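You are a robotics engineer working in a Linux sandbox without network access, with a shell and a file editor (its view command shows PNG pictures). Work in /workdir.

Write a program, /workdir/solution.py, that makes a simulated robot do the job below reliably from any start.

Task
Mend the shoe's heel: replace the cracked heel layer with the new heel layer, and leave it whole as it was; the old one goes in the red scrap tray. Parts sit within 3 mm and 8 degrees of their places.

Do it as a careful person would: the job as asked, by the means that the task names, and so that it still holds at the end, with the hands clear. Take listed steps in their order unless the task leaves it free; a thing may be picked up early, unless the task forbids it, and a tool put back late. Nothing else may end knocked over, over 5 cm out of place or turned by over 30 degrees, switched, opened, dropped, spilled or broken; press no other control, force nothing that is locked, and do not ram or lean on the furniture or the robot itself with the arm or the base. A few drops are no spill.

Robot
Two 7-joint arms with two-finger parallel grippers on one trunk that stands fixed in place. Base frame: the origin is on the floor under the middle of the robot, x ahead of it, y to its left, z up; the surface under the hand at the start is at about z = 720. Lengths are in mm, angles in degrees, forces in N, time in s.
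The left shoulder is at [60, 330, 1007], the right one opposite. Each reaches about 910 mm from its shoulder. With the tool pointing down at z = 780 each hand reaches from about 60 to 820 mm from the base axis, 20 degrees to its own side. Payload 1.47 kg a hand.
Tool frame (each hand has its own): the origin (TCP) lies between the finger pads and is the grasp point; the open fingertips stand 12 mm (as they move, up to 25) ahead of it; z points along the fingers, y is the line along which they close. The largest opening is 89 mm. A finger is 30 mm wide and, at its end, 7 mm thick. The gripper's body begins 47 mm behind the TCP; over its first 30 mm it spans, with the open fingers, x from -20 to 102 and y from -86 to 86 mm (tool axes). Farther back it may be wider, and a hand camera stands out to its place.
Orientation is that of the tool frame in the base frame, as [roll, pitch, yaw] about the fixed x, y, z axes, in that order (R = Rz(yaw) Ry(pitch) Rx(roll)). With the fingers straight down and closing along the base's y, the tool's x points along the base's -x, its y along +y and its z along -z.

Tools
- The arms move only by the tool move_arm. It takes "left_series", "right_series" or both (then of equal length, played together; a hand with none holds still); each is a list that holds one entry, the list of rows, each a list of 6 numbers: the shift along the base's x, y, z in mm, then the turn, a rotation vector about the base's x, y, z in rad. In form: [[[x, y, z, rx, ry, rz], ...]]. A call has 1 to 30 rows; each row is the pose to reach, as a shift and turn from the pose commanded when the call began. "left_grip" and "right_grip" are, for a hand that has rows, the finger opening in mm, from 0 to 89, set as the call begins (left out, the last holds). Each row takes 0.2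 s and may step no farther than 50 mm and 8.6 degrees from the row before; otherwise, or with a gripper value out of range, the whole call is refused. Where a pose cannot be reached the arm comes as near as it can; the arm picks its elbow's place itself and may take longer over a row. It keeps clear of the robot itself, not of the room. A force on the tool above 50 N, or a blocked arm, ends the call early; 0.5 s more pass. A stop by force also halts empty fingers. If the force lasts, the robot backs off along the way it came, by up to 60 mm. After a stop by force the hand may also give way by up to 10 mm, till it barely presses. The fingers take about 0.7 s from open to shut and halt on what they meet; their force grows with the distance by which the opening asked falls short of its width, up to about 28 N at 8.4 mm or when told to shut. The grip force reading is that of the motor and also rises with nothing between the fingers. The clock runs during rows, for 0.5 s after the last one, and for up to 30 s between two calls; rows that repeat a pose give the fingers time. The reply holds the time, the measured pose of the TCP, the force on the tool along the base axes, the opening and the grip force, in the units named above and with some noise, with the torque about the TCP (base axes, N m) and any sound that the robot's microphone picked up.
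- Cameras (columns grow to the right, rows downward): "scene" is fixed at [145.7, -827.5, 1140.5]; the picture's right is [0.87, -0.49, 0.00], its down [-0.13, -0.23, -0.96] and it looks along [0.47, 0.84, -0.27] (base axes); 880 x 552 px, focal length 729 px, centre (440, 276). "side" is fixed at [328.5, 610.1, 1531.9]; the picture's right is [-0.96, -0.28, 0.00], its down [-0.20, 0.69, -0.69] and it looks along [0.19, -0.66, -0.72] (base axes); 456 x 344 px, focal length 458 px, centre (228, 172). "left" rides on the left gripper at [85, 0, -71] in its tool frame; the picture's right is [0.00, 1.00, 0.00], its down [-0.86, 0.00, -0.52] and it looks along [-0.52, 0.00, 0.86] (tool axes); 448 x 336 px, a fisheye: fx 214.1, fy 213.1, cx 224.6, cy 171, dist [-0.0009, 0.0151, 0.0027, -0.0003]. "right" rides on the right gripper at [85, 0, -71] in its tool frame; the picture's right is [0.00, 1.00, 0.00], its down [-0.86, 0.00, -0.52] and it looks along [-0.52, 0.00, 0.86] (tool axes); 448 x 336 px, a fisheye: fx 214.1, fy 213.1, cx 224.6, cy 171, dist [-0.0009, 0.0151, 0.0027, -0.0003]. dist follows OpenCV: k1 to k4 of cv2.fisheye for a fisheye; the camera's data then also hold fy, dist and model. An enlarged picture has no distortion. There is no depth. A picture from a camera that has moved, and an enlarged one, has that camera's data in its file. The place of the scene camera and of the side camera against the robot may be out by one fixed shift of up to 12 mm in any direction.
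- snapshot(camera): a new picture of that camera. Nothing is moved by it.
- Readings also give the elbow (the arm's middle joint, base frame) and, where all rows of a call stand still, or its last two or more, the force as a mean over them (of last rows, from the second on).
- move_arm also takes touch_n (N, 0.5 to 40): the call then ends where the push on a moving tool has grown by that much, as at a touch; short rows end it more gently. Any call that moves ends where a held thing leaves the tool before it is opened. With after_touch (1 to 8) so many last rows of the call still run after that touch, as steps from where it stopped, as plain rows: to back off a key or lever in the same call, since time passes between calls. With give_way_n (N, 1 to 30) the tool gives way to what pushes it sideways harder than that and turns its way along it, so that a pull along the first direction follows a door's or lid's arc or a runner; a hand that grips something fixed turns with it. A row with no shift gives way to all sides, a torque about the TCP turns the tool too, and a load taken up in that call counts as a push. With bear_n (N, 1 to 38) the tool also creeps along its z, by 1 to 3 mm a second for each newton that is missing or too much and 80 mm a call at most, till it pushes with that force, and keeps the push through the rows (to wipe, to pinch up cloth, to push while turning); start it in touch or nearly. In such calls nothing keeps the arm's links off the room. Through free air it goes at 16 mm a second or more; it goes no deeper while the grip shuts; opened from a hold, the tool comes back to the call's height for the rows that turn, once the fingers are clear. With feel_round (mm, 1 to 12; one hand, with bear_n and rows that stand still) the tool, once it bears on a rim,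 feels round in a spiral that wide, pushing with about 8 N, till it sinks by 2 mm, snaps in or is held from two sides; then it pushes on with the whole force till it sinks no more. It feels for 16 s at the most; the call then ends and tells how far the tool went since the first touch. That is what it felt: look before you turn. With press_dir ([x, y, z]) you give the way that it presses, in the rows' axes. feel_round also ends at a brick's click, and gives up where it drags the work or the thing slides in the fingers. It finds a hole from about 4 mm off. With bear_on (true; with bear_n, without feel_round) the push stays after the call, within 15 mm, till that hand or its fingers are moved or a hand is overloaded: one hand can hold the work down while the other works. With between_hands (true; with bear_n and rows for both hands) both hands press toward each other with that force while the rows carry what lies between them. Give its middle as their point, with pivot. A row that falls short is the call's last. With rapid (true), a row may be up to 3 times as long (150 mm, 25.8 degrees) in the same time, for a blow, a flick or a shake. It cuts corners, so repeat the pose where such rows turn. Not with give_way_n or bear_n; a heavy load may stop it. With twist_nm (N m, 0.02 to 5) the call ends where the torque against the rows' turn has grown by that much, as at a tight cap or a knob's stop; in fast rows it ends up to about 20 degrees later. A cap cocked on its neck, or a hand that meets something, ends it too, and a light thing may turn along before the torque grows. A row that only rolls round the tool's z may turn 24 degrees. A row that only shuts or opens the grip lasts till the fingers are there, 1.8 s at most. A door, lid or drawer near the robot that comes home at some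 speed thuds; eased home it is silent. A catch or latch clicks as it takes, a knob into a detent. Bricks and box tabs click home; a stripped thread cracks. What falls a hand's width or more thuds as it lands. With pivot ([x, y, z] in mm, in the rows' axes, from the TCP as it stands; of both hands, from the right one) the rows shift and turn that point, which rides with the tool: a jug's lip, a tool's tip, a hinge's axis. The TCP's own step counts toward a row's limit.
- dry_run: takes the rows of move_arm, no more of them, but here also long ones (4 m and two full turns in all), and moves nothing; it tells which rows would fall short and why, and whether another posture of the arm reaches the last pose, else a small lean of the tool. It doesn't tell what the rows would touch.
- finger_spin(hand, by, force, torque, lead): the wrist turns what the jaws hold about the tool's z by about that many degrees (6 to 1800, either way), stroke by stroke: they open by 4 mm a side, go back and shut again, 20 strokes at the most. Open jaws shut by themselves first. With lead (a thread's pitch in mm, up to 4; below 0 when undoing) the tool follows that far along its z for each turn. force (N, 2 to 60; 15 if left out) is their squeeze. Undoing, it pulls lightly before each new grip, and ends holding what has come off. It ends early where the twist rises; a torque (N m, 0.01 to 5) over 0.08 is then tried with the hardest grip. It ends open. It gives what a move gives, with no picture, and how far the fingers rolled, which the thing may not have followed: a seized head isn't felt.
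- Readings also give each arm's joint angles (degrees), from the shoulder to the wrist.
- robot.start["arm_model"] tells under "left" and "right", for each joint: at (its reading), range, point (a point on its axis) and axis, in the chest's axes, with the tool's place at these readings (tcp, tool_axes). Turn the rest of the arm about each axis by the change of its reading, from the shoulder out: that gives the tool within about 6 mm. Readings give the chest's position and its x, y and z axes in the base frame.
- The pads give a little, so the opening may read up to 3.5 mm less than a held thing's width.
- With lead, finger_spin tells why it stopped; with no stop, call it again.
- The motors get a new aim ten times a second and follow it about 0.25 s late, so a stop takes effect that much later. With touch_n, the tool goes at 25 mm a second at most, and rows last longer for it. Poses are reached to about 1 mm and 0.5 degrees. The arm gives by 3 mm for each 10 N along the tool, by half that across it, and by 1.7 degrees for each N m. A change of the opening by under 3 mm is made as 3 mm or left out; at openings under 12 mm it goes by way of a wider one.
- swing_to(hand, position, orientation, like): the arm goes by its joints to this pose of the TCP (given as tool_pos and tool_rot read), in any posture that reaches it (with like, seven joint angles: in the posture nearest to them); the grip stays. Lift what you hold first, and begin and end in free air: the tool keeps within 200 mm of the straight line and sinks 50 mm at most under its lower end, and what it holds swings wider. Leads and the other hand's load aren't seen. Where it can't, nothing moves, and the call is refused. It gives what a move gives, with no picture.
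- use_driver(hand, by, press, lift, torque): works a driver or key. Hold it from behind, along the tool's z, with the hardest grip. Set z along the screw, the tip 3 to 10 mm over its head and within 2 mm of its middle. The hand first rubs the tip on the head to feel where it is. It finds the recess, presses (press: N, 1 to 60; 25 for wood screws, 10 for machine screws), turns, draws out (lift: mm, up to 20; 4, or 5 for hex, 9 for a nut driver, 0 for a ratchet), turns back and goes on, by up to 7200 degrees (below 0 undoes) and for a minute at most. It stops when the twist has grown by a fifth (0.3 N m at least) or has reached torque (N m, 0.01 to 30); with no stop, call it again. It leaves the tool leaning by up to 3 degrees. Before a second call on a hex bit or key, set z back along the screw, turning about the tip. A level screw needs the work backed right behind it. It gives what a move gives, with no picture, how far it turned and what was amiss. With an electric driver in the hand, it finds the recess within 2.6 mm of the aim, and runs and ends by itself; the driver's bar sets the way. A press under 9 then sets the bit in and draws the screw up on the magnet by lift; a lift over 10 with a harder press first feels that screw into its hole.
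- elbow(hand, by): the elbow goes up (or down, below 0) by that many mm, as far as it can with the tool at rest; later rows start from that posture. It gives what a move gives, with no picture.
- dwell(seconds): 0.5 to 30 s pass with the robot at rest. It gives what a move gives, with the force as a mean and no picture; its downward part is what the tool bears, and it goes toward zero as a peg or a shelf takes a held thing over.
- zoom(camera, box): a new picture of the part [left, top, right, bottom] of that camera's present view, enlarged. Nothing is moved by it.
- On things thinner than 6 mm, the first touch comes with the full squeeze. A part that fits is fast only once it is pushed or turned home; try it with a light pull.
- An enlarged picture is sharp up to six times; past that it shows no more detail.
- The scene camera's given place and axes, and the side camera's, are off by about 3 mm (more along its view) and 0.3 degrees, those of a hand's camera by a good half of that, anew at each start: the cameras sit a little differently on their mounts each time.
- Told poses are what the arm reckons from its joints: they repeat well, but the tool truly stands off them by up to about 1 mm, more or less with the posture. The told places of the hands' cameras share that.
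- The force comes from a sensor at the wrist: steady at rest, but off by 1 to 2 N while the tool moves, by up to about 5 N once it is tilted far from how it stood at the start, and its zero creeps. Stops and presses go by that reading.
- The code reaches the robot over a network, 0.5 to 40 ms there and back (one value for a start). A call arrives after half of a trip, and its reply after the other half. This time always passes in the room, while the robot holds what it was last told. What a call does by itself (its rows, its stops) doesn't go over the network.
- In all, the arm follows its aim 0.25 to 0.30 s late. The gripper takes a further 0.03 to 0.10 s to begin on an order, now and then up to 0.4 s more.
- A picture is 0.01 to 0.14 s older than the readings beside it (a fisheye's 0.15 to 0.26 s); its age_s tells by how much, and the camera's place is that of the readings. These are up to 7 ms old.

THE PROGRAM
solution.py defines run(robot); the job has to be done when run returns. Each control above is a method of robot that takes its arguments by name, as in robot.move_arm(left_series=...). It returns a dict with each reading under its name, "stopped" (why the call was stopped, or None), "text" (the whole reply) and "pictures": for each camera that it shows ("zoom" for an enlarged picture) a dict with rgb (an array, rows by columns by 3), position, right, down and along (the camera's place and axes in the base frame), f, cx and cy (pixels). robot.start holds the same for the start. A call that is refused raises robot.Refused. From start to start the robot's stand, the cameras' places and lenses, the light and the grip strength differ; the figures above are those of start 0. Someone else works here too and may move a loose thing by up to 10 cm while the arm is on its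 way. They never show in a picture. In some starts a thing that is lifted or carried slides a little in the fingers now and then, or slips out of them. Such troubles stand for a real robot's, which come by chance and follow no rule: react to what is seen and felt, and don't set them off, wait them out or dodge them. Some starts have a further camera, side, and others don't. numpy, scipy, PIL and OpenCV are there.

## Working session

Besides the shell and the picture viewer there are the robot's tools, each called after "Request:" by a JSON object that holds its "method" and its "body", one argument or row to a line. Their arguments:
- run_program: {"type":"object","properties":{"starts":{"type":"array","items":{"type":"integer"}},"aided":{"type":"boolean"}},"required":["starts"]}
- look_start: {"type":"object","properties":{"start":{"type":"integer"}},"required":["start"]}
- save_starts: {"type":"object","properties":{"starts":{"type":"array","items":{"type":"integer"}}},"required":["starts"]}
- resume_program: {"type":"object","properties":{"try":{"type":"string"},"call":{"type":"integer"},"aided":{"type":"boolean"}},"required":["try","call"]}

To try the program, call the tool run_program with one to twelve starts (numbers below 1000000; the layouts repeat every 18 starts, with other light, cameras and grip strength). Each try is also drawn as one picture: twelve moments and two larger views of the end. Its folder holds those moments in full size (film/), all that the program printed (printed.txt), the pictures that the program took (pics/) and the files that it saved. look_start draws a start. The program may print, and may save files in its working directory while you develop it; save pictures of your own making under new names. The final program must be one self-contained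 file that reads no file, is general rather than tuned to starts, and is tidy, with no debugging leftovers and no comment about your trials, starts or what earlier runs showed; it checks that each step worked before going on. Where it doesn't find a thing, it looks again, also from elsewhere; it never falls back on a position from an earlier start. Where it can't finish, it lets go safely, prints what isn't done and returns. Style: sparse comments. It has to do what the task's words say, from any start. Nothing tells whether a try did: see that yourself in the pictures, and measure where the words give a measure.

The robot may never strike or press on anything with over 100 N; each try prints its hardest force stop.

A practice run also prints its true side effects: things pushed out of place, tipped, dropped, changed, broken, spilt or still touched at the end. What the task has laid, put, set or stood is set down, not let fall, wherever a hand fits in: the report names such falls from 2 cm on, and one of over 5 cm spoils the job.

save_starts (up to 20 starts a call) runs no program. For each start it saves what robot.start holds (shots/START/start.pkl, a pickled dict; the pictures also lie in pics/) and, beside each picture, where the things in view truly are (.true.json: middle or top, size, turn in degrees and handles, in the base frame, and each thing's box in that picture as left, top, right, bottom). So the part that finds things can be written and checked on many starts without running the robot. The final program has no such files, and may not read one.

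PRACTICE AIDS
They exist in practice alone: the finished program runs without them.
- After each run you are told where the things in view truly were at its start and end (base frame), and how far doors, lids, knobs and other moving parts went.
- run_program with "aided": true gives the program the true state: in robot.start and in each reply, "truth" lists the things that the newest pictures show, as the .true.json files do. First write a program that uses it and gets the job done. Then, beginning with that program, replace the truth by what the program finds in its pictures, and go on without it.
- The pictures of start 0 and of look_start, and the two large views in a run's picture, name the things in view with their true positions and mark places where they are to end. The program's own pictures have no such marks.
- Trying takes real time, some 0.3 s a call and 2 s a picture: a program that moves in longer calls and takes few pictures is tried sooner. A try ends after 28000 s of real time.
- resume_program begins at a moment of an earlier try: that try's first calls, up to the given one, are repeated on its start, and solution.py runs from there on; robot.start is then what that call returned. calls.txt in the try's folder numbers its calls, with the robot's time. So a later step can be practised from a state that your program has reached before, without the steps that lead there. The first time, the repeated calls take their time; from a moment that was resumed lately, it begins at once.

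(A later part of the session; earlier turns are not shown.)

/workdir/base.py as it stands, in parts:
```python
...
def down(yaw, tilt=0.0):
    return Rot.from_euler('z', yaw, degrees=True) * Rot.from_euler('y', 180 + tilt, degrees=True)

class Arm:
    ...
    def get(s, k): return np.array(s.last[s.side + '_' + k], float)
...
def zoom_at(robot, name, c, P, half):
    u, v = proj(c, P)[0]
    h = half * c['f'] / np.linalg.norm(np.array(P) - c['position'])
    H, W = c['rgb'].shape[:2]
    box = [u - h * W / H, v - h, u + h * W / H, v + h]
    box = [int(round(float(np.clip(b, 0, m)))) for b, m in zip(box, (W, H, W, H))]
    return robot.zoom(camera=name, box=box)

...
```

```bash
cd /workdir; 
cat base.py > solution.py; cat >> solution.py <<'E'
import pickle
def run(robot):
    L = Arm(robot,'left'); R = Arm(robot,'right')
    T={}; data=[]
    def upd(r):
        for t in r.get('truth',[]): T[t['name']]=t
    upd(robot.start)
    N={'cap':'black rubber heel cap','old':'cracked heel layer','new':'new heel layer','shoe':'brown shoe on its stand','tray':'red scrap tray'}
    def pos(n): return np.array(T[N[n]]['centre'])
    def yaw(n): return T[N[n]]['yaw']
    def snd(A): return [l for l in A.last['text'].split('\n') if 'heard' in l]+([A.last['stopped'][:70]] if A.last['stopped'] else [])
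    def show(tag,A,n):
        upd(robot.snapshot(camera=A.side)) if tag is None else None
    def shot(tag,A,n,P=None):
        r=robot.snapshot(camera=A.side); upd(r); c=r['pictures'][A.side]
        z=zoom_at(robot,A.side,c,pos(n) if P is None else P,52)
        data.append(dict(tag=tag,side=A.side,cam=c,zoom=z['pictures']['zoom'],truth=dict(T),pos=z[A.side+'_tool_pos'],rot=z[A.side+'_tool_rot'],w=z[A.side+'_grip_width']))
        print(tag,'t',r['time'],'tcp',A.get('tool_pos'),'w',A.get('grip_width'),A.get('grip_force'),n,pos(n),yaw(n),T[N[n]]['tilt'],'shoe',pos('shoe'),yaw('shoe'),snd(A))
    def go(A,*a,**k):
        A.go(*a,quiet=True,**k)
        if snd(A) and 'touch_n' not in k: print('   !',A.last['time'],snd(A),A.get('grip_width'))
    def gp(n,dz):
        a=np.radians(yaw(n)); return pos(n)+[4*np.cos(a),4*np.sin(a),dz]
    try:
        h=pos('cap')
        go(L,(L.p+h+[0,30,130])/2,down(135)); go(L,h+[0,20,80],down(270),grip=68)
        shot('hover_cap',L,'cap')
        go(L,gp('cap',19.5),down(360+yaw('cap')))
        shot('open_cap',L,'cap')
        go(L,grip=45,hold=3)
        shot('shut_cap',L,'cap')
        p=L.p.copy()
        for i in range(1,20):
            go(L,p+[0,0,2*i]); d=L.get('tool_pos')-p
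            print('   pull',2*i,d,L.get('ft_force'))
            if 'heard: pop' in snd(L) or d[2]>6: break
        go(L,p+[0,0,40]); shot('held_cap_high',L,'cap')
        spot=h*[1,1,0]+[-110,110,0]
        go(L,spot+[0,0,920]); go(L,spot+[0,0,775]); shot('held_cap_low',L,'cap')
        go(L,spot+[0,0,745],step=2,touch_n=3); zc=L.get('tool_pos')[2]; go(L,grip=68,hold=3)
        go(L,spot+[0,0,820]); shot('board_cap',L,'cap')
        go(L,spot+[0,60,930])
        go(R,(R.p+h+[0,30,130])/2,down(-45)); go(R,pos('old')+[0,20,80],down(-90),grip=68); shot('hover_old',R,'old')
        go(R,gp('old',19.5),down(yaw('old'))); shot('open_old',R,'old')
        go(R,grip=45,hold=3); go(R,R.p+[0,0,20],step=4); go(R,R.p+[0,0,25]); shot('held_old',R,'old')
        t=pos('tray'); go(R,[t[0],t[1],R.p[2]]); shot('held_old_tray',R,'old'); t=pos('tray')
        go(R,[t[0],t[1],775]); go(R,[t[0],t[1],745],step=2,touch_n=3); go(R,grip=66,hold=3); go(R,[t[0],t[1],850]); shot('tray_old',R,'old')
        go(R,[t[0]-60,t[1]-40,1000])
        go(L,h+[0,20,75]); shot('hover_bare',L,'shoe',h-[0,0,14])
        go(L,pos('new')+[0,20,190]); go(L,pos('new')+[0,20,80],down(360+yaw('new'))); shot('hover_new',L,'new')
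        go(L,gp('new',60),down(360+yaw('new')))
        go(L,gp('new',19.5),down(360+yaw('new'))); shot('open_new',L,'new')
        go(L,grip=45,hold=3); go(L,L.p+[0,0,25]); shot('held_new_low',L,'new')
        go(L,[L.p[0],L.p[1],905]); go(L,[p[0],p[1],895],down(270)); shot('held_new_high',L,'new')
        go(L,L.p+np.r_[(h-pos('new'))[:2],-4]); go(L,L.p-[0,0,30],step=2,touch_n=4); shot('on_new',L,'new')
        go(L,grip=68,hold=3); go(L,h+[0,20,80]); shot('hover_new_on',L,'new')
        go(L,pos('cap')+[0,20,200]); go(L,pos('cap')+[0,20,80],down(360+yaw('cap'))); shot('hover_cap_board',L,'cap')
        go(L,gp('cap',60),down(360+yaw('cap')))
        go(L,gp('cap',20)); shot('open_cap_board',L,'cap')
        go(L,grip=45,hold=3); go(L,L.p+[0,0,25]); shot('held_cap_low2',L,'cap')
        go(L,[L.p[0],L.p[1],905]); go(L,[p[0],p[1],898],down(270)); shot('held_cap_high2',L,'cap')
        go(L,L.p+np.r_[(h-pos('cap'))[:2],-4]); go(L,L.p-[0,0,30],step=2,touch_n=4); shot('on_cap',L,'cap')
        go(L,grip=68,hold=3); go(L,h+[0,0,50]); go(L,grip=0,hold=3)
        go(L,h+[0,0,15],step=2,touch_n=2); z0=L.get('tool_pos'); p=L.p.copy(); print('top',z0)
        for f in (8,12,16,20,25,30,35):
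            go(L,hold=3,bear_n=f); print('   press',f,L.get('tool_pos')-z0,L.get('ft_force'),snd(L))
        L.p=L.get('tool_pos'); go(L,L.p+[0,0,90],grip=68); shot('final',L,'cap')
    finally:
        pickle.dump(data,open('data.pkl','wb'))
E
```

```text
(no output)
```

Request:
{"method": "run_program", "body": {
  "starts": [1,2,3,4,5,6],
  "aided": true
}}

```text
start 1: the program crashed; ended at 8 s after 4 calls; force stops 0; side effects: none; picture: runs/008_start1/film.png
truly, at the start (base frame, mm): new heel layer middle [490.0, 251.0, 741.0], turned -82.0 degrees; black rubber heel cap middle [510.0, 118.0, 864.0], turned -90.0 degrees; cracked heel layer middle [510.0, 118.0, 854.0], turned -90.0 degrees; heel scrap top [460.0, -190.0, 734.0], turned -90.0 degrees; brown shoe on its stand middle [510.0, 30.0, 797.0], turned -90.0 degrees; green work board middle [460.0, 50.0, 728.0], turned -90.0 degrees; red scrap tray middle [460.0, -190.0, 744.0], turned -90.0 degrees
truly, at the end (base frame, mm): new heel layer middle [490.0, 251.0, 741.0], turned -82.0 degrees; black rubber heel cap middle [510.0, 118.0, 864.0], turned -90.0 degrees; cracked heel layer middle [510.0, 118.0, 854.0], turned -90.0 degrees; heel scrap top [460.0, -190.0, 734.0], turned -90.0 degrees; brown shoe on its stand middle [510.0, 30.0, 797.0], turned -90.0 degrees; green work board middle [460.0, 50.0, 728.0], turned -90.0 degrees; white wipe middle [823.0, 158.0, 749.0], its own corners [[815.0, 236.0, 746.0], [757.0, 93.0, 720.0], [871.0, 71.0, 720.0], [840.0, 230.0, 744.0]], 58% lying open; yellow tape roll middle [830.0, 202.0, 735.0], turned -50.0 degrees; red scrap tray middle [460.0, -190.0, 744.0], turned -90.0 degrees; pale blue toothbrush middle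 [765.0, 341.0, 727.0], turned 95.0 degrees
Traceback (most recent call last):
  File "solution.py", line 88, in run
    shot('hover_cap',L,'cap')
    ~~~~^^^^^^^^^^^^^^^^^^^^^
  File "solution.py", line 78, in shot
    data.append(dict(tag=tag,side=A.side,cam=c,zoom=z['pictures']['zoom'],truth=dict(T),pos=z[A.side+'_tool_pos'],rot=z[A.side+'_tool_rot'],w=z[A.side+'_grip_width']))
                                                                                            ~^^^^^^^^^^^^^^^^^^^^
KeyError: 'left_tool_pos'

start 2: the program crashed; ended at 8 s after 4 calls; force stops 0; side effects: none; picture: runs/008_start2/film.png
truly, at the start (base frame, mm): new heel layer middle [440.0, 201.0, 741.0], turned -82.0 degrees; black rubber heel cap middle [460.0, 68.0, 864.0], turned -90.0 degrees; cracked heel layer middle [460.0, 68.0, 854.0], turned -90.0 degrees; heel scrap top [410.0, -240.0, 734.0], turned -90.0 degrees; brown shoe on its stand middle [460.0, -20.0, 797.0], turned -90.0 degrees; red scrap tray middle [410.0, -240.0, 744.0], turned -90.0 degrees; green work board middle [410.0, 0.0, 728.0], turned -90.0 degrees; cream brush cup middle [610.0, -370.0, 768.0], turned -90.0 degrees
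truly, at the end (base frame, mm): new heel layer middle [440.0, 201.0, 741.0], turned -82.0 degrees; black rubber heel cap middle [460.0, 68.0, 864.0], turned -90.0 degrees; cracked heel layer middle [460.0, 68.0, 854.0], turned -90.0 degrees; heel scrap top [410.0, -240.0, 734.0], turned -90.0 degrees; brown shoe on its stand middle [460.0, -20.0, 797.0], turned -90.0 degrees; green work board middle [410.0, 0.0, 728.0], turned -90.0 degrees; red scrap tray middle [410.0, -240.0, 744.0], turned -90.0 degrees; white wipe middle [773.0, 108.0, 749.0], its own corners [[765.0, 186.0, 746.0], [707.0, 43.0, 720.0], [821.0, 21.0, 720.0], [790.0, 180.0, 744.0]], 58% lying open; yellow tape roll middle [780.0, 152.0, 735.0], turned -50.0 degrees; pale blue toothbrush middle [715.0, 291.0, 727.0], turned 95.0 degrees; cream brush cup middle [610.0, -370.0, 768.0], turned -90.0 degrees; yellow hand brush middle [820.0, 262.0, 732.0], turned -73.0 degrees
Traceback (most recent call last):
  File "solution.py", line 88, in run
    shot('hover_cap',L,'cap')
    ~~~~^^^^^^^^^^^^^^^^^^^^^
  File "solution.py", line 78, in shot
    data.append(dict(tag=tag,side=A.side,cam=c,zoom=z['pictures']['zoom'],truth=dict(T),pos=z[A.side+'_tool_pos'],rot=z[A.side+'_tool_rot'],w=z[A.side+'_grip_width']))
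                                                                                            ~^^^^^^^^^^^^^^^^^^^^
KeyError: 'left_tool_pos'

start 3: the program crashed; ended at 8 s after 4 calls; force stops 0; side effects: none; picture: runs/008_start3/film.png
truly, at the start (base frame, mm): new heel layer middle [490.0, 201.0, 741.0], turned -82.0 degrees; black rubber heel cap middle [510.0, 68.0, 864.0], turned -90.0 degrees; cracked heel layer middle [510.0, 68.0, 854.0], turned -90.0 degrees; heel scrap top [460.0, -240.0, 734.0], turned -90.0 degrees; brown shoe on its stand middle [510.0, -20.0, 797.0], turned -90.0 degrees; red scrap tray middle [460.0, -240.0, 744.0], turned -90.0 degrees; green work board middle [460.0, 0.0, 728.0], turned -90.0 degrees
truly, at the end (base frame, mm): new heel layer middle [490.0, 201.0, 741.0], turned -82.0 degrees; black rubber heel cap middle [510.0, 68.0, 864.0], turned -90.0 degrees; cracked heel layer middle [510.0, 68.0, 854.0], turned -90.0 degrees; heel scrap top [460.0, -240.0, 734.0], turned -90.0 degrees; brown shoe on its stand middle [510.0, -20.0, 797.0], turned -90.0 degrees; green work board middle [460.0, 0.0, 728.0], turned -90.0 degrees; white wipe middle [823.0, 108.0, 749.0], its own corners [[815.0, 186.0, 746.0], [757.0, 43.0, 720.0], [871.0, 21.0, 720.0], [840.0, 180.0, 744.0]], 58% lying open; yellow tape roll middle [830.0, 152.0, 735.0], turned -50.0 degrees; red scrap tray middle [460.0, -240.0, 744.0], turned -90.0 degrees; pale blue toothbrush middle [765.0, 291.0, 727.0], turned 95.0 degrees
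Traceback (most recent call last):
  File "solution.py", line 88, in run
    shot('hover_cap',L,'cap')
    ~~~~^^^^^^^^^^^^^^^^^^^^^
  File "solution.py", line 78, in shot
    data.append(dict(tag=tag,side=A.side,cam=c,zoom=z['pictures']['zoom'],truth=dict(T),pos=z[A.side+'_tool_pos'],rot=z[A.side+'_tool_rot'],w=z[A.side+'_grip_width']))
                                                                                            ~^^^^^^^^^^^^^^^^^^^^
KeyError: 'left_tool_pos'

start 4: the program crashed; ended at 8 s after 4 calls; force stops 0; side effects: none; picture: runs/008_start4/film.png
truly, at the start (base frame, mm): new heel layer middle [490.0, 251.0, 741.0], turned -82.0 degrees; black rubber heel cap middle [510.0, 118.0, 864.0], turned -90.0 degrees; cracked heel layer middle [510.0, 118.0, 854.0], turned -90.0 degrees; heel scrap top [460.0, -190.0, 734.0], turned -90.0 degrees; brown shoe on its stand middle [510.0, 30.0, 797.0], turned -90.0 degrees; red scrap tray middle [460.0, -190.0, 744.0], turned -90.0 degrees; green work board middle [460.0, 50.0, 728.0], turned -90.0 degrees
truly, at the end (base frame, mm): new heel layer middle [490.0, 251.0, 741.0], turned -82.0 degrees; black rubber heel cap middle [510.0, 118.0, 864.0], turned -90.0 degrees; cracked heel layer middle [510.0, 118.0, 854.0], turned -90.0 degrees; heel scrap top [460.0, -190.0, 734.0], turned -90.0 degrees; brown shoe on its stand middle [510.0, 30.0, 797.0], turned -90.0 degrees; green work board middle [460.0, 50.0, 728.0], turned -90.0 degrees; white wipe middle [823.0, 158.0, 749.0], its own corners [[815.0, 236.0, 746.0], [757.0, 93.0, 720.0], [871.0, 71.0, 720.0], [840.0, 230.0, 744.0]], 58% lying open; red scrap tray middle [460.0, -190.0, 744.0], turned -90.0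 degrees; yellow tape roll middle [830.0, 202.0, 735.0], turned -50.0 degrees; pale blue toothbrush middle [765.0, 341.0, 727.0], turned 95.0 degrees
Traceback (most recent call last):
  File "solution.py", line 88, in run
    shot('hover_cap',L,'cap')
    ~~~~^^^^^^^^^^^^^^^^^^^^^
  File "solution.py", line 78, in shot
    data.append(dict(tag=tag,side=A.side,cam=c,zoom=z['pictures']['zoom'],truth=dict(T),pos=z[A.side+'_tool_pos'],rot=z[A.side+'_tool_rot'],w=z[A.side+'_grip_width']))
                                                                                            ~^^^^^^^^^^^^^^^^^^^^
KeyError: 'left_tool_pos'

start 5: the program crashed; ended at 8 s after 4 calls; force stops 0; side effects: none; picture: runs/008_start5/film.png
truly, at the start (base frame, mm): new heel layer middle [440.0, 201.0, 741.0], turned -82.0 degrees; black rubber heel cap middle [460.0, 68.0, 864.0], turned -90.0 degrees; cracked heel layer middle [460.0, 68.0, 854.0], turned -90.0 degrees; heel scrap top [410.0, -240.0, 734.0], turned -90.0 degrees; brown shoe on its stand middle [460.0, -20.0, 797.0], turned -90.0 degrees; green work board middle [410.0, 0.0, 728.0], turned -90.0 degrees; red scrap tray middle [410.0, -240.0, 744.0], turned -90.0 degrees
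truly, at the end (base frame, mm): new heel layer middle [440.0, 201.0, 741.0], turned -82.0 degrees; black rubber heel cap middle [460.0, 68.0, 864.0], turned -90.0 degrees; cracked heel layer middle [460.0, 68.0, 854.0], turned -90.0 degrees; heel scrap top [410.0, -240.0, 734.0], turned -90.0 degrees; brown shoe on its stand middle [460.0, -20.0, 797.0], turned -90.0 degrees; green work board middle [410.0, 0.0, 728.0], turned -90.0 degrees; white wipe middle [773.0, 108.0, 749.0], its own corners [[765.0, 186.0, 746.0], [707.0, 43.0, 720.0], [821.0, 21.0, 720.0], [790.0, 180.0, 744.0]], 58% lying open; yellow tape roll middle [780.0, 152.0, 735.0], turned -50.0 degrees; red scrap tray middle [410.0, -240.0, 744.0], turned -90.0 degrees; pale blue toothbrush middle [715.0, 291.0, 727.0], turned 95.0 degrees
Traceback (most recent call last):
  File "solution.py", line 88, in run
    shot('hover_cap',L,'cap')
    ~~~~^^^^^^^^^^^^^^^^^^^^^
  File "solution.py", line 78, in shot
    data.append(dict(tag=tag,side=A.side,cam=c,zoom=z['pictures']['zoom'],truth=dict(T),pos=z[A.side+'_tool_pos'],rot=z[A.side+'_tool_rot'],w=z[A.side+'_grip_width']))
                                                                                            ~^^^^^^^^^^^^^^^^^^^^
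KeyError: 'left_tool_pos'

start 6: the program crashed; ended at 8 s after 4 calls; force stops 0; side effects: none; picture: runs/008_start6/film.png
truly, at the start (base frame, mm): new heel layer middle [490.0, 201.0, 741.0], turned -82.0 degrees; black rubber heel cap middle [510.0, 68.0, 864.0], turned -90.0 degrees; cracked heel layer middle [510.0, 68.0, 854.0], turned -90.0 degrees; heel scrap top [460.0, -240.0, 734.0], turned -90.0 degrees; brown shoe on its stand middle [510.0, -19.0, 797.0], turned -90.0 degrees; green work board middle [460.0, 0.0, 728.0], turned -90.0 degrees; red scrap tray middle [460.0, -240.0, 744.0], turned -90.0 degrees
truly, at the end (base frame, mm): new heel layer middle [490.0, 201.0, 741.0], turned -82.0 degrees; black rubber heel cap middle [510.0, 68.0, 864.0], turned -90.0 degrees; cracked heel layer middle [510.0, 68.0, 854.0], turned -90.0 degrees; heel scrap top [460.0, -240.0, 734.0], turned -90.0 degrees; brown shoe on its stand middle [510.0, -19.0, 797.0], turned -90.0 degrees; green work board middle [460.0, 0.0, 728.0], turned -90.0 degrees; white wipe middle [823.0, 108.0, 749.0], its own corners [[815.0, 186.0, 746.0], [757.0, 43.0, 720.0], [871.0, 21.0, 720.0], [840.0, 181.0, 744.0]], 58% lying open; yellow tape roll middle [830.0, 152.0, 735.0], turned -50.0 degrees; red scrap tray middle [460.0, -240.0, 744.0], turned -90.0 degrees; pale blue toothbrush middle [765.0, 291.0, 727.0], turned 95.0 degrees
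Traceback (most recent call last):
  File "solution.py", line 88, in run
    shot('hover_cap',L,'cap')
    ~~~~^^^^^^^^^^^^^^^^^^^^^
  File "solution.py", line 78, in shot
    data.append(dict(tag=tag,side=A.side,cam=c,zoom=z['pictures']['zoom'],truth=dict(T),pos=z[A.side+'_tool_pos'],rot=z[A.side+'_tool_rot'],w=z[A.side+'_grip_width']))
                                                                                            ~^^^^^^^^^^^^^^^^^^^^
KeyError: 'left_tool_pos'
```

```bash
cd /workdir; sed -i "s/pos=z\[A.side+'_tool_pos'\],rot=z\[A.side+'_tool_rot'\],w=z\[A.side+'_grip_width'\]/pos=A.get('tool_pos'),rot=A.get('tool_rot'),w=A.get('grip_width')/; s/'t',r\['time'\]/'t',A.last['time']/" solution.py; sed -i "s/^    try:$/    print(robot.snapshot(camera='left')['text'])\n    try:/" solution.py; cp solution.py aided1.py
```

```text
(no output)
```

Request:
{"method": "run_program", "body": {
  "starts": [1],
  "aided": true
}}

```text
start 1: the program ran to its end; ended at 96 s after 110 calls; force stops 0; side effects: none; picture: runs/009_start1/film.png
truly, at the start (base frame, mm): new heel layer middle [490.0, 251.0, 741.0], turned -82.0 degrees; black rubber heel cap middle [510.0, 118.0, 864.0], turned -90.0 degrees; cracked heel layer middle [510.0, 118.0, 854.0], turned -90.0 degrees; heel scrap top [460.0, -190.0, 734.0], turned -90.0 degrees; brown shoe on its stand middle [510.0, 30.0, 797.0], turned -90.0 degrees; green work board middle [460.0, 50.0, 728.0], turned -90.0 degrees; red scrap tray middle [460.0, -190.0, 744.0], turned -90.0 degrees
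truly, at the end (base frame, mm): new heel layer middle [511.0, 118.0, 854.0], turned -90.0 degrees; black rubber heel cap middle [510.0, 118.0, 864.0], turned -90.0 degrees; cracked heel layer middle [460.0, -186.0, 738.0], turned -90.0 degrees; heel scrap top [460.0, -190.0, 734.0], turned -90.0 degrees; brown shoe on its stand middle [510.0, 30.0, 797.0], turned -90.0 degrees; green work board middle [460.0, 50.0, 728.0], turned -90.0 degrees; red scrap tray middle [460.0, -190.0, 744.0], turned -90.0 degrees; cream brush cup middle [660.0, -320.0, 768.0], turned -90.0 degrees; white wipe middle [823.0, 158.0, 749.0], its own corners [[815.0, 236.0, 746.0], [757.0, 93.0, 720.0], [871.0, 71.0, 720.0], [840.0, 230.0, 744.0]], 58% lying open; yellow tape roll middle [830.0, 202.0, 735.0], turned -50.0 degrees; pale blue toothbrush middle [765.0, 341.0, 727.0], turned 95.0 degrees; steel dish for used swabs middle [650.0, -450.0, 729.0], turned -2.0 degrees
 t 29.0 tcp [509.6 113.6 873.6] w 68.0 0.0 old [510. 118. 854.] -90.0 0 shoe [510.  30. 797.] -90.0 []
held_old t 33.1 tcp [509.5 113.3 918.7] w 58.0 28.2 old [509. 118. 900.] -90.0 0 shoe [510.  30. 797.] -90.0 []
held_old_tray t 35.4 tcp [ 459.5 -190.5  918.3] w 58.0 28.2 old [ 459. -186.  899.] -90.0 0 shoe [510.  30. 797.] -90.0 []
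tray_old t 42.6 tcp [ 459.9 -190.6  850.4] w 66.4 0.1 old [ 460. -186.  738.] -90.0 0 shoe [510.  30. 797.] -90.0 []
hover_bare t 46.6 tcp [509.5 138.8 939.2] w 67.7 0.0 shoe [510.  30. 797.] -90.0 0 shoe [510.  30. 797.] -90.0 []
hover_new t 50.2 tcp [490.5 270.8 821.3] w 67.7 0.0 new [490. 251. 741.] -82.0 0 shoe [510.  30. 797.] -90.0 []
open_new t 53.0 tcp [490.2 247.7 761.3] w 67.7 0.0 new [490. 251. 741.] -82.0 0 shoe [510.  30. 797.] -90.0 []
held_new_low t 55.5 tcp [490.4 246.7 786.1] w 58.0 28.2 new [490. 250. 767.] -82.0 1 shoe [510.  30. 797.] -90.0 []
held_new_high t 58.1 tcp [510.1 113.1 895.4] w 58.0 28.0 new [510. 117. 876.] -90.0 1 shoe [510.  30. 797.] -90.0 []
on_new t 61.6 tcp [510.3 114.9 874.7] w 58.0 28.1 new [510. 118. 855.] -90.0 1 shoe [510.  30. 797.] -90.0 ['stopped in row 11 (left hand): the force on the tool changed by as muc']
hover_new_on t 64.6 tcp [509.1 138.5 943.4] w 68.4 0.2 new [510. 118. 854.] -90.0 0 shoe [510.  30. 797.] -90.0 []
hover_cap_board t 67.2 tcp [399.1 252.7 814.9] w 68.4 0.0 cap [400. 232. 735.] -90.0 0 shoe [510.  30. 797.] -90.0 []
open_cap_board t 69.2 tcp [399.3 227.9 754.7] w 68.4 0.2 cap [400. 232. 735.] -90.0 0 shoe [510.  30. 797.] -90.0 []
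held_cap_low2 t 71.7 tcp [399.9 228.2 779.7] w 55.6 27.6 cap [400. 232. 759.] -90.0 0 shoe [510.  30. 797.] -90.0 []
held_cap_high2 t 75.5 tcp [509.1 113.  896.9] w 57.6 27.9 cap [509. 117. 877.] -90.0 0 shoe [510.  30. 797.] -90.0 []
on_cap t 77.8 tcp [510.5 114.5 888.8] w 58.0 28.1 cap [510. 119. 869.] -90.0 0 shoe [510.  30. 797.] -90.0 ['stopped in row 5 (left hand): the force on the tool changed by as much']
top [510.3 118.4 895.4]
   press 8 [ 0.1  0.  -0.4] [-3.2  1.6  8.3] []
   press 12 [ 0.1  0.  -0.5] [-4.8  2.2 12. ] []
   press 16 [ 0.1 -0.1 -0.8] [-6.   4.2 15.9] []
   press 20 [ 0.2 -0.1 -1. ] [-7.6  5.1 19.5] []
   ! 92.0 ['heard: snap'] 0.0
   press 25 [ 0.2  0.  -1.9] [-10.7   6.2  25.9] ['heard: snap']
   press 30 [ 0.3  0.  -2. ] [-12.4   7.   29.6] []
   press 35 [ 0.5 -0.1 -2. ] [-15.1   8.1  35.5] []
final t 95.9 tcp [509.3 118.1 965.7] w 68.4 0.1 cap [510. 118. 864.] -90.0 0 shoe [510.  30. 797.] -90.0 []
```

```bash
cd /workdir; D=$(ls -d runs/* | tail -1); cut -c1-200 $D/printed.txt | head -30
```

```text
taken
hover_cap t 8.0 tcp [509.6 137.7 943.6] w 68.0 0.1 cap [510. 118. 864.] -90.0 0 shoe [510.  30. 797.] -90.0 []
open_cap t 9.2 tcp [510.2 114.1 883.1] w 68.0 0.1 cap [510. 118. 864.] -90.0 0 shoe [510.  30. 797.] -90.0 []
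shut_cap t 10.9 tcp [510.3 114.1 883.5] w 58.0 27.9 cap [510. 118. 864.] -90.0 0 shoe [510.  30. 797.] -90.0 []
   pull 2 [0.3 0.1 0. ] [ 2.4 -1.  -4.2]
   pull 4 [0.3 0.1 0. ] [ 2.4 -0.8 -7.8]
   ! 13.3 ['heard: pop'] 58.0
   pull 6 [-0.3  0.4  5.7] [ 0.2 -0.1 -1. ]
held_cap_high t 14.2 tcp [510.2 113.7 924.2] w 58.0 28.1 cap [510. 117. 905.] -90.0 0 shoe [510.  30. 797.] -90.0 []
held_cap_low t 17.0 tcp [399.6 227.6 774.8] w 58.0 27.8 cap [399. 231. 756.] -90.0 0 shoe [510.  30. 797.] -90.0 []
board_cap t 22.7 tcp [399.3 227.5 819.9] w 67.7 0.1 cap [400. 232. 735.] -90.0 0 shoe [510.  30. 797.] -90.0 []
hover_old t 27.8 tcp [510.7 138.1 934.5] w 68.0 0.7 old [510. 118. 854.] -90.0 0 shoe [510.  30. 797.] -90.0 []
open_old t 29.0 tcp [509.6 113.6 873.6] w 68.0 0.0 old [510. 118. 854.] -90.0 0 shoe [510.  30. 797.] -90.0 []
held_old t 33.1 tcp [509.5 113.3 918.7] w 58.0 28.2 old [509. 118. 900.] -90.0 0 shoe [510.  30. 797.] -90.0 []
held_old_tray t 35.4 tcp [ 459.5 -190.5  918.3] w 58.0 28.2 old [ 459. -186.  899.] -90.0 0 shoe [510.  30. 797.] -90.0 []
tray_old t 42.6 tcp [ 459.9 -190.6  850.4] w 66.4 0.1 old [ 460. -186.  738.] -90.0 0 shoe [510.  30. 797.] -90.0 []
hover_bare t 46.6 tcp [509.5 138.8 939.2] w 67.7 0.0 shoe [510.  30. 797.] -90.0 0 shoe [510.  30. 797.] -90.0 []
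hover_new t 50.2 tcp [490.5 270.8 821.3] w 67.7 0.0 new [490. 251. 741.] -82.0 0 shoe [510.  30. 797.] -90.0 []
open_new t 53.0 tcp [490.2 247.7 761.3] w 67.7 0.0 new [490. 251. 741.] -82.0 0 shoe [510.  30. 797.] -90.0 []
held_new_low t 55.5 tcp [490.4 246.7 786.1] w 58.0 28.2 new [490. 250. 767.] -82.0 1 shoe [510.  30. 797.] -90.0 []
held_new_high t 58.1 tcp [510.1 113.1 895.4] w 58.0 28.0 new [510. 117. 876.] -90.0 1 shoe [510.  30. 797.] -90.0 []
on_new t 61.6 tcp [510.3 114.9 874.7] w 58.0 28.1 new [510. 118. 855.] -90.0 1 shoe [510.  30. 797.] -90.0 ['stopped in row 11 (left hand): the force on the tool changed by as muc']
hover_new_on t 64.6 tcp [509.1 138.5 943.4] w 68.4 0.2 new [510. 118. 854.] -90.0 0 shoe [510.  30. 797.] -90.0 []
hover_cap_board t 67.2 tcp [399.1 252.7 814.9] w 68.4 0.0 cap [400. 232. 735.] -90.0 0 shoe [510.  30. 797.] -90.0 []
open_cap_board t 69.2 tcp [399.3 227.9 754.7] w 68.4 0.2 cap [400. 232. 735.] -90.0 0 shoe [510.  30. 797.] -90.0 []
held_cap_low2 t 71.7 tcp [399.9 228.2 779.7] w 55.6 27.6 cap [400. 232. 759.] -90.0 0 shoe [510.  30. 797.] -90.0 []
held_cap_high2 t 75.5 tcp [509.1 113.  896.9] w 57.6 27.9 cap [509. 117. 877.] -90.0 0 shoe [510.  30. 797.] -90.0 []
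on_cap t 77.8 tcp [510.5 114.5 888.8] w 58.0 28.1 cap [510. 119. 869.] -90.0 0 shoe [510.  30. 797.] -90.0 ['stopped in row 5 (left hand): the force on the tool changed by as much']
top [510.3 118.4 895.4]
   press 8 [ 0.1  0.  -0.4] [-3.2  1.6  8.3] []
```

```bash
cd /workdir; python3 - <<'E'
s=open('aided1.py').read()
s=s.replace("import pickle\n","import pickle,builtins\n_f=open('log.txt','w')\ndef print(*a): builtins.print(*a,file=_f,flush=True)\n")
open('solution.py','w').write(s); open('aided1.py','w').write(s)
E
```

```text
(no output)
```

Request:
{"method": "run_program", "body": {
  "starts": [2,3,4,5,6,7,8,9],
  "aided": true
}}

```text
start 2: the program ran to its end; ended at 90 s after 110 calls; force stops 0; side effects: none; picture: runs/010_start2/film.png
truly, at the start (base frame, mm): new heel layer middle [440.0, 201.0, 741.0], turned -82.0 degrees; black rubber heel cap middle [460.0, 68.0, 864.0], turned -90.0 degrees; cracked heel layer middle [460.0, 68.0, 854.0], turned -90.0 degrees; heel scrap top [410.0, -240.0, 734.0], turned -90.0 degrees; brown shoe on its stand middle [460.0, -20.0, 797.0], turned -90.0 degrees; red scrap tray middle [410.0, -240.0, 744.0], turned -90.0 degrees; green work board middle [410.0, 0.0, 728.0], turned -90.0 degrees; cream brush cup middle [610.0, -370.0, 768.0], turned -90.0 degrees
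truly, at the end (base frame, mm): new heel layer middle [460.0, 68.0, 854.0], turned -90.0 degrees; black rubber heel cap middle [460.0, 68.0, 864.0], turned -90.0 degrees; cracked heel layer middle [410.0, -236.0, 738.0], turned -90.0 degrees; heel scrap top [410.0, -240.0, 734.0], turned -90.0 degrees; brown shoe on its stand middle [460.0, -20.0, 797.0], turned -90.0 degrees; green work board middle [410.0, 0.0, 728.0], turned -90.0 degrees; red scrap tray middle [410.0, -240.0, 744.0], turned -90.0 degrees; cream brush cup middle [610.0, -370.0, 768.0], turned -90.0 degrees; white wipe middle [773.0, 108.0, 749.0], its own corners [[765.0, 186.0, 746.0], [707.0, 43.0, 720.0], [821.0, 21.0, 720.0], [790.0, 180.0, 744.0]], 58% lying open; yellow tape roll middle [780.0, 152.0, 735.0], turned -50.0 degrees; pale blue toothbrush middle [715.0, 291.0, 727.0], turned 95.0 degrees; steel dish for used swabs middle [600.0, -500.0, 729.0], turned -2.0 degrees

start 3: the program ran to its end; ended at 96 s after 115 calls; force stops 0; side effects: none; picture: runs/010_start3/film.png
truly, at the start (base frame, mm): new heel layer middle [490.0, 201.0, 741.0], turned -82.0 degrees; black rubber heel cap middle [510.0, 68.0, 864.0], turned -90.0 degrees; cracked heel layer middle [510.0, 68.0, 854.0], turned -90.0 degrees; heel scrap top [460.0, -240.0, 734.0], turned -90.0 degrees; brown shoe on its stand middle [510.0, -20.0, 797.0], turned -90.0 degrees; red scrap tray middle [460.0, -240.0, 744.0], turned -90.0 degrees; green work board middle [460.0, 0.0, 728.0], turned -90.0 degrees
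truly, at the end (base frame, mm): new heel layer middle [597.0, 39.0, 736.0], turned -93.0 degrees; black rubber heel cap middle [507.0, 69.0, 866.0], turned -88.0 degrees; cracked heel layer middle [461.0, -235.0, 738.0], turned -88.0 degrees; heel scrap top [460.0, -240.0, 734.0], turned -90.0 degrees; brown shoe on its stand middle [509.0, -18.0, 797.0], turned -88.0 degrees; green work board middle [460.0, 0.0, 728.0], turned -90.0 degrees; red scrap tray middle [460.0, -240.0, 744.0], turned -90.0 degrees; cream brush cup middle [660.0, -370.0, 768.0], turned -90.0 degrees; white wipe middle [823.0, 108.0, 749.0], its own corners [[815.0, 186.0, 746.0], [757.0, 43.0, 720.0], [871.0, 21.0, 720.0], [840.0, 180.0, 744.0]], 58% lying open; yellow tape roll middle [830.0, 152.0, 735.0], turned -50.0 degrees; pale blue toothbrush middle [765.0, 291.0, 727.0], turned 95.0 degrees; steel dish for used swabs middle [650.0, -500.0, 729.0], turned -2.0 degrees

start 4: the program ran to its end; ended at 97 s after 111 calls; force stops 0; side effects: none; picture: runs/010_start4/film.png
truly, at the start (base frame, mm): new heel layer middle [490.0, 251.0, 741.0], turned -82.0 degrees; black rubber heel cap middle [510.0, 118.0, 864.0], turned -90.0 degrees; cracked heel layer middle [510.0, 118.0, 854.0], turned -90.0 degrees; heel scrap top [460.0, -190.0, 734.0], turned -90.0 degrees; brown shoe on its stand middle [510.0, 30.0, 797.0], turned -90.0 degrees; red scrap tray middle [460.0, -190.0, 744.0], turned -90.0 degrees; green work board middle [460.0, 50.0, 728.0], turned -90.0 degrees
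truly, at the end (base frame, mm): new heel layer middle [510.0, 118.0, 854.0], turned -90.0 degrees; black rubber heel cap middle [510.0, 118.0, 864.0], turned -90.0 degrees; cracked heel layer middle [461.0, -186.0, 738.0], turned -90.0 degrees; heel scrap top [460.0, -190.0, 734.0], turned -90.0 degrees; brown shoe on its stand middle [510.0, 30.0, 797.0], turned -90.0 degrees; green work board middle [460.0, 50.0, 728.0], turned -90.0 degrees; red scrap tray middle [460.0, -190.0, 744.0], turned -90.0 degrees; cream brush cup middle [660.0, -320.0, 768.0], turned -90.0 degrees; white wipe middle [823.0, 158.0, 749.0], its own corners [[815.0, 236.0, 746.0], [757.0, 93.0, 720.0], [871.0, 71.0, 720.0], [840.0, 230.0, 744.0]], 58% lying open; yellow tape roll middle [830.0, 202.0, 735.0], turned -50.0 degrees; pale blue toothbrush middle [765.0, 341.0, 727.0], turned 95.0 degrees; steel dish for used swabs middle [650.0, -450.0, 729.0], turned -2.0 degrees

start 5: the program ran to its end; ended at 103 s after 111 calls; force stops 0; side effects: none; picture: runs/010_start5/film.png
truly, at the start (base frame, mm): new heel layer middle [440.0, 201.0, 741.0], turned -82.0 degrees; black rubber heel cap middle [460.0, 68.0, 864.0], turned -90.0 degrees; cracked heel layer middle [460.0, 68.0, 854.0], turned -90.0 degrees; heel scrap top [410.0, -240.0, 734.0], turned -90.0 degrees; brown shoe on its stand middle [460.0, -20.0, 797.0], turned -90.0 degrees; green work board middle [410.0, 0.0, 728.0], turned -90.0 degrees; red scrap tray middle [410.0, -240.0, 744.0], turned -90.0 degrees
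truly, at the end (base frame, mm): new heel layer middle [461.0, 68.0, 854.0], turned -90.0 degrees; black rubber heel cap middle [460.0, 68.0, 864.0], turned -90.0 degrees; cracked heel layer middle [410.0, -236.0, 738.0], turned -90.0 degrees; heel scrap top [410.0, -240.0, 734.0], turned -90.0 degrees; brown shoe on its stand middle [460.0, -20.0, 797.0], turned -90.0 degrees; green work board middle [410.0, 0.0, 728.0], turned -90.0 degrees; red scrap tray middle [410.0, -240.0, 744.0], turned -90.0 degrees; cream brush cup middle [610.0, -370.0, 768.0], turned -90.0 degrees; white wipe middle [773.0, 108.0, 749.0], its own corners [[765.0, 186.0, 746.0], [707.0, 43.0, 720.0], [821.0, 21.0, 720.0], [790.0, 180.0, 744.0]], 58% lying open; yellow tape roll middle [780.0, 152.0, 735.0], turned -50.0 degrees; pale blue toothbrush middle [715.0, 291.0, 727.0], turned 95.0 degrees; steel dish for used swabs middle [600.0, -500.0, 729.0], turned -2.0 degrees

start 6: the program ran to its end; ended at 92 s after 111 calls; force stops 0; side effects: none; picture: runs/010_start6/film.png
truly, at the start (base frame, mm): new heel layer middle [490.0, 201.0, 741.0], turned -82.0 degrees; black rubber heel cap middle [510.0, 68.0, 864.0], turned -90.0 degrees; cracked heel layer middle [510.0, 68.0, 854.0], turned -90.0 degrees; heel scrap top [460.0, -240.0, 734.0], turned -90.0 degrees; brown shoe on its stand middle [510.0, -19.0, 797.0], turned -90.0 degrees; green work board middle [460.0, 0.0, 728.0], turned -90.0 degrees; red scrap tray middle [460.0, -240.0, 744.0], turned -90.0 degrees
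truly, at the end (base frame, mm): new heel layer middle [510.0, 67.0, 854.0], turned -90.0 degrees; black rubber heel cap middle [510.0, 68.0, 864.0], turned -90.0 degrees; cracked heel layer middle [460.0, -236.0, 738.0], turned -90.0 degrees; heel scrap top [460.0, -240.0, 734.0], turned -90.0 degrees; brown shoe on its stand middle [510.0, -20.0, 797.0], turned -90.0 degrees; green work board middle [460.0, 0.0, 728.0], turned -90.0 degrees; red scrap tray middle [460.0, -240.0, 744.0], turned -90.0 degrees; cream brush cup middle [660.0, -370.0, 768.0], turned -90.0 degrees; white wipe middle [823.0, 108.0, 749.0], its own corners [[815.0, 186.0, 746.0], [757.0, 43.0, 720.0], [871.0, 21.0, 720.0], [840.0, 181.0, 744.0]], 58% lying open; yellow tape roll middle [830.0, 152.0, 735.0], turned -50.0 degrees; pale blue toothbrush middle [765.0, 291.0, 727.0], turned 95.0 degrees; steel dish for used swabs middle [650.0, -500.0, 729.0], turned -2.0 degrees

start 7: the program crashed; ended at 17 s after 23 calls; force stops 1, the hardest at 71 N; side effects: heel top is still touched; picture: runs/010_start7/film.png
truly, at the start (base frame, mm): new heel layer middle [490.0, 251.0, 741.0], turned -82.0 degrees; black rubber heel cap middle [510.0, 118.0, 864.0], turned -90.0 degrees; cracked heel layer middle [510.0, 118.0, 854.0], turned -90.0 degrees; heel scrap top [460.0, -190.0, 734.0], turned -90.0 degrees; brown shoe on its stand middle [510.0, 31.0, 797.0], turned -90.0 degrees; red scrap tray middle [460.0, -190.0, 744.0], turned -90.0 degrees; green work board middle [460.0, 50.0, 728.0], turned -90.0 degrees
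truly, at the end (base frame, mm): new heel layer middle [490.0, 251.0, 741.0], turned -82.0 degrees; black rubber heel cap middle [509.0, 118.0, 866.0], turned -92.0 degrees; cracked heel layer middle [509.0, 118.0, 854.0], turned -88.0 degrees; heel scrap top [460.0, -190.0, 734.0], turned -90.0 degrees; brown shoe on its stand middle [510.0, 31.0, 797.0], turned -90.0 degrees; green work board middle [460.0, 50.0, 728.0], turned -90.0 degrees; white wipe middle [823.0, 158.0, 749.0], its own corners [[815.0, 236.0, 746.0], [757.0, 93.0, 720.0], [871.0, 71.0, 720.0], [840.0, 231.0, 744.0]], 58% lying open; red scrap tray middle [460.0, -190.0, 744.0], turned -90.0 degrees; pale blue toothbrush middle [765.0, 341.0, 727.0], turned 95.0 degrees; yellow tape roll middle [830.0, 202.0, 735.0], turned -50.0 degrees
Traceback (most recent call last):
  File "solution.py", line 104, in run
    go(L,spot+[0,0,745],step=2,touch_n=3); zc=L.get('tool_pos')[2]; go(L,grip=68,hold=3)
    ~~^^^^^^^^^^^^^^^^^^^^^^^^^^^^^^^^^^^
  File "solution.py", line 83, in go
    A.go(*a,quiet=True,**k)
    ~~~~^^^^^^^^^^^^^^^^^^^
  File "solution.py", line 33, in go
    s.last = s.r.move_arm(**a, **kw)
             ~~~~~~~~~~~~^^^^^^^^^^^
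Refused: the rows must be a list of 1 to 30 entries

start 8: the program ran to its end; ended at 95 s after 111 calls; force stops 0; side effects: none; picture: runs/010_start8/film.png
truly, at the start (base frame, mm): new heel layer middle [440.0, 201.0, 741.0], turned -82.0 degrees; black rubber heel cap middle [460.0, 68.0, 864.0], turned -90.0 degrees; cracked heel layer middle [460.0, 68.0, 854.0], turned -90.0 degrees; heel scrap top [410.0, -240.0, 734.0], turned -90.0 degrees; brown shoe on its stand middle [460.0, -20.0, 797.0], turned -90.0 degrees; green work board middle [410.0, 0.0, 728.0], turned -90.0 degrees; red scrap tray middle [410.0, -240.0, 744.0], turned -90.0 degrees
truly, at the end (base frame, mm): new heel layer middle [448.0, 151.0, 734.0], turned -85.0 degrees; black rubber heel cap middle [460.0, 68.0, 864.0], turned -90.0 degrees; cracked heel layer middle [410.0, -236.0, 738.0], turned -90.0 degrees; heel scrap top [410.0, -240.0, 734.0], turned -90.0 degrees; brown shoe on its stand middle [460.0, -20.0, 797.0], turned -90.0 degrees; green work board middle [410.0, 0.0, 728.0], turned -90.0 degrees; red scrap tray middle [410.0, -240.0, 744.0], turned -90.0 degrees; cream brush cup middle [610.0, -370.0, 768.0], turned -90.0 degrees; white wipe middle [773.0, 108.0, 749.0], its own corners [[765.0, 186.0, 746.0], [707.0, 43.0, 720.0], [821.0, 21.0, 720.0], [790.0, 180.0, 744.0]], 58% lying open; yellow tape roll middle [780.0, 152.0, 735.0], turned -50.0 degrees; pale blue toothbrush middle [715.0, 291.0, 727.0], turned 95.0 degrees; steel dish for used swabs middle [600.0, -500.0, 729.0], turned -2.0 degrees

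start 9: the program ran to its end; ended at 90 s after 110 calls; force stops 0; side effects: none; picture: runs/010_start9/film.png
truly, at the start (base frame, mm): new heel layer middle [440.0, 201.0, 741.0], turned -82.0 degrees; black rubber heel cap middle [460.0, 68.0, 864.0], turned -90.0 degrees; cracked heel layer middle [460.0, 68.0, 854.0], turned -90.0 degrees; heel scrap top [410.0, -240.0, 734.0], turned -90.0 degrees; brown shoe on its stand middle [460.0, -20.0, 797.0], turned -90.0 degrees; red scrap tray middle [410.0, -240.0, 744.0], turned -90.0 degrees; cream brush cup middle [610.0, -370.0, 768.0], turned -90.0 degrees; green work board middle [410.0, 0.0, 728.0], turned -90.0 degrees
truly, at the end (base frame, mm): new heel layer middle [461.0, 67.0, 854.0], turned -90.0 degrees; black rubber heel cap middle [460.0, 68.0, 864.0], turned -90.0 degrees; cracked heel layer middle [410.0, -237.0, 738.0], turned -90.0 degrees; heel scrap top [410.0, -240.0, 734.0], turned -90.0 degrees; brown shoe on its stand middle [460.0, -20.0, 797.0], turned -90.0 degrees; green work board middle [410.0, 0.0, 728.0], turned -90.0 degrees; red scrap tray middle [410.0, -240.0, 744.0], turned -90.0 degrees; cream brush cup middle [610.0, -370.0, 768.0], turned -90.0 degrees; white wipe middle [773.0, 108.0, 749.0], its own corners [[765.0, 186.0, 746.0], [707.0, 43.0, 720.0], [821.0, 21.0, 720.0], [790.0, 180.0, 744.0]], 58% lying open; yellow tape roll middle [780.0, 152.0, 735.0], turned -50.0 degrees; pale blue toothbrush middle [715.0, 291.0, 727.0], turned 95.0 degrees; steel dish for used swabs middle [600.0, -500.0, 729.0], turned -2.0 degrees
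```

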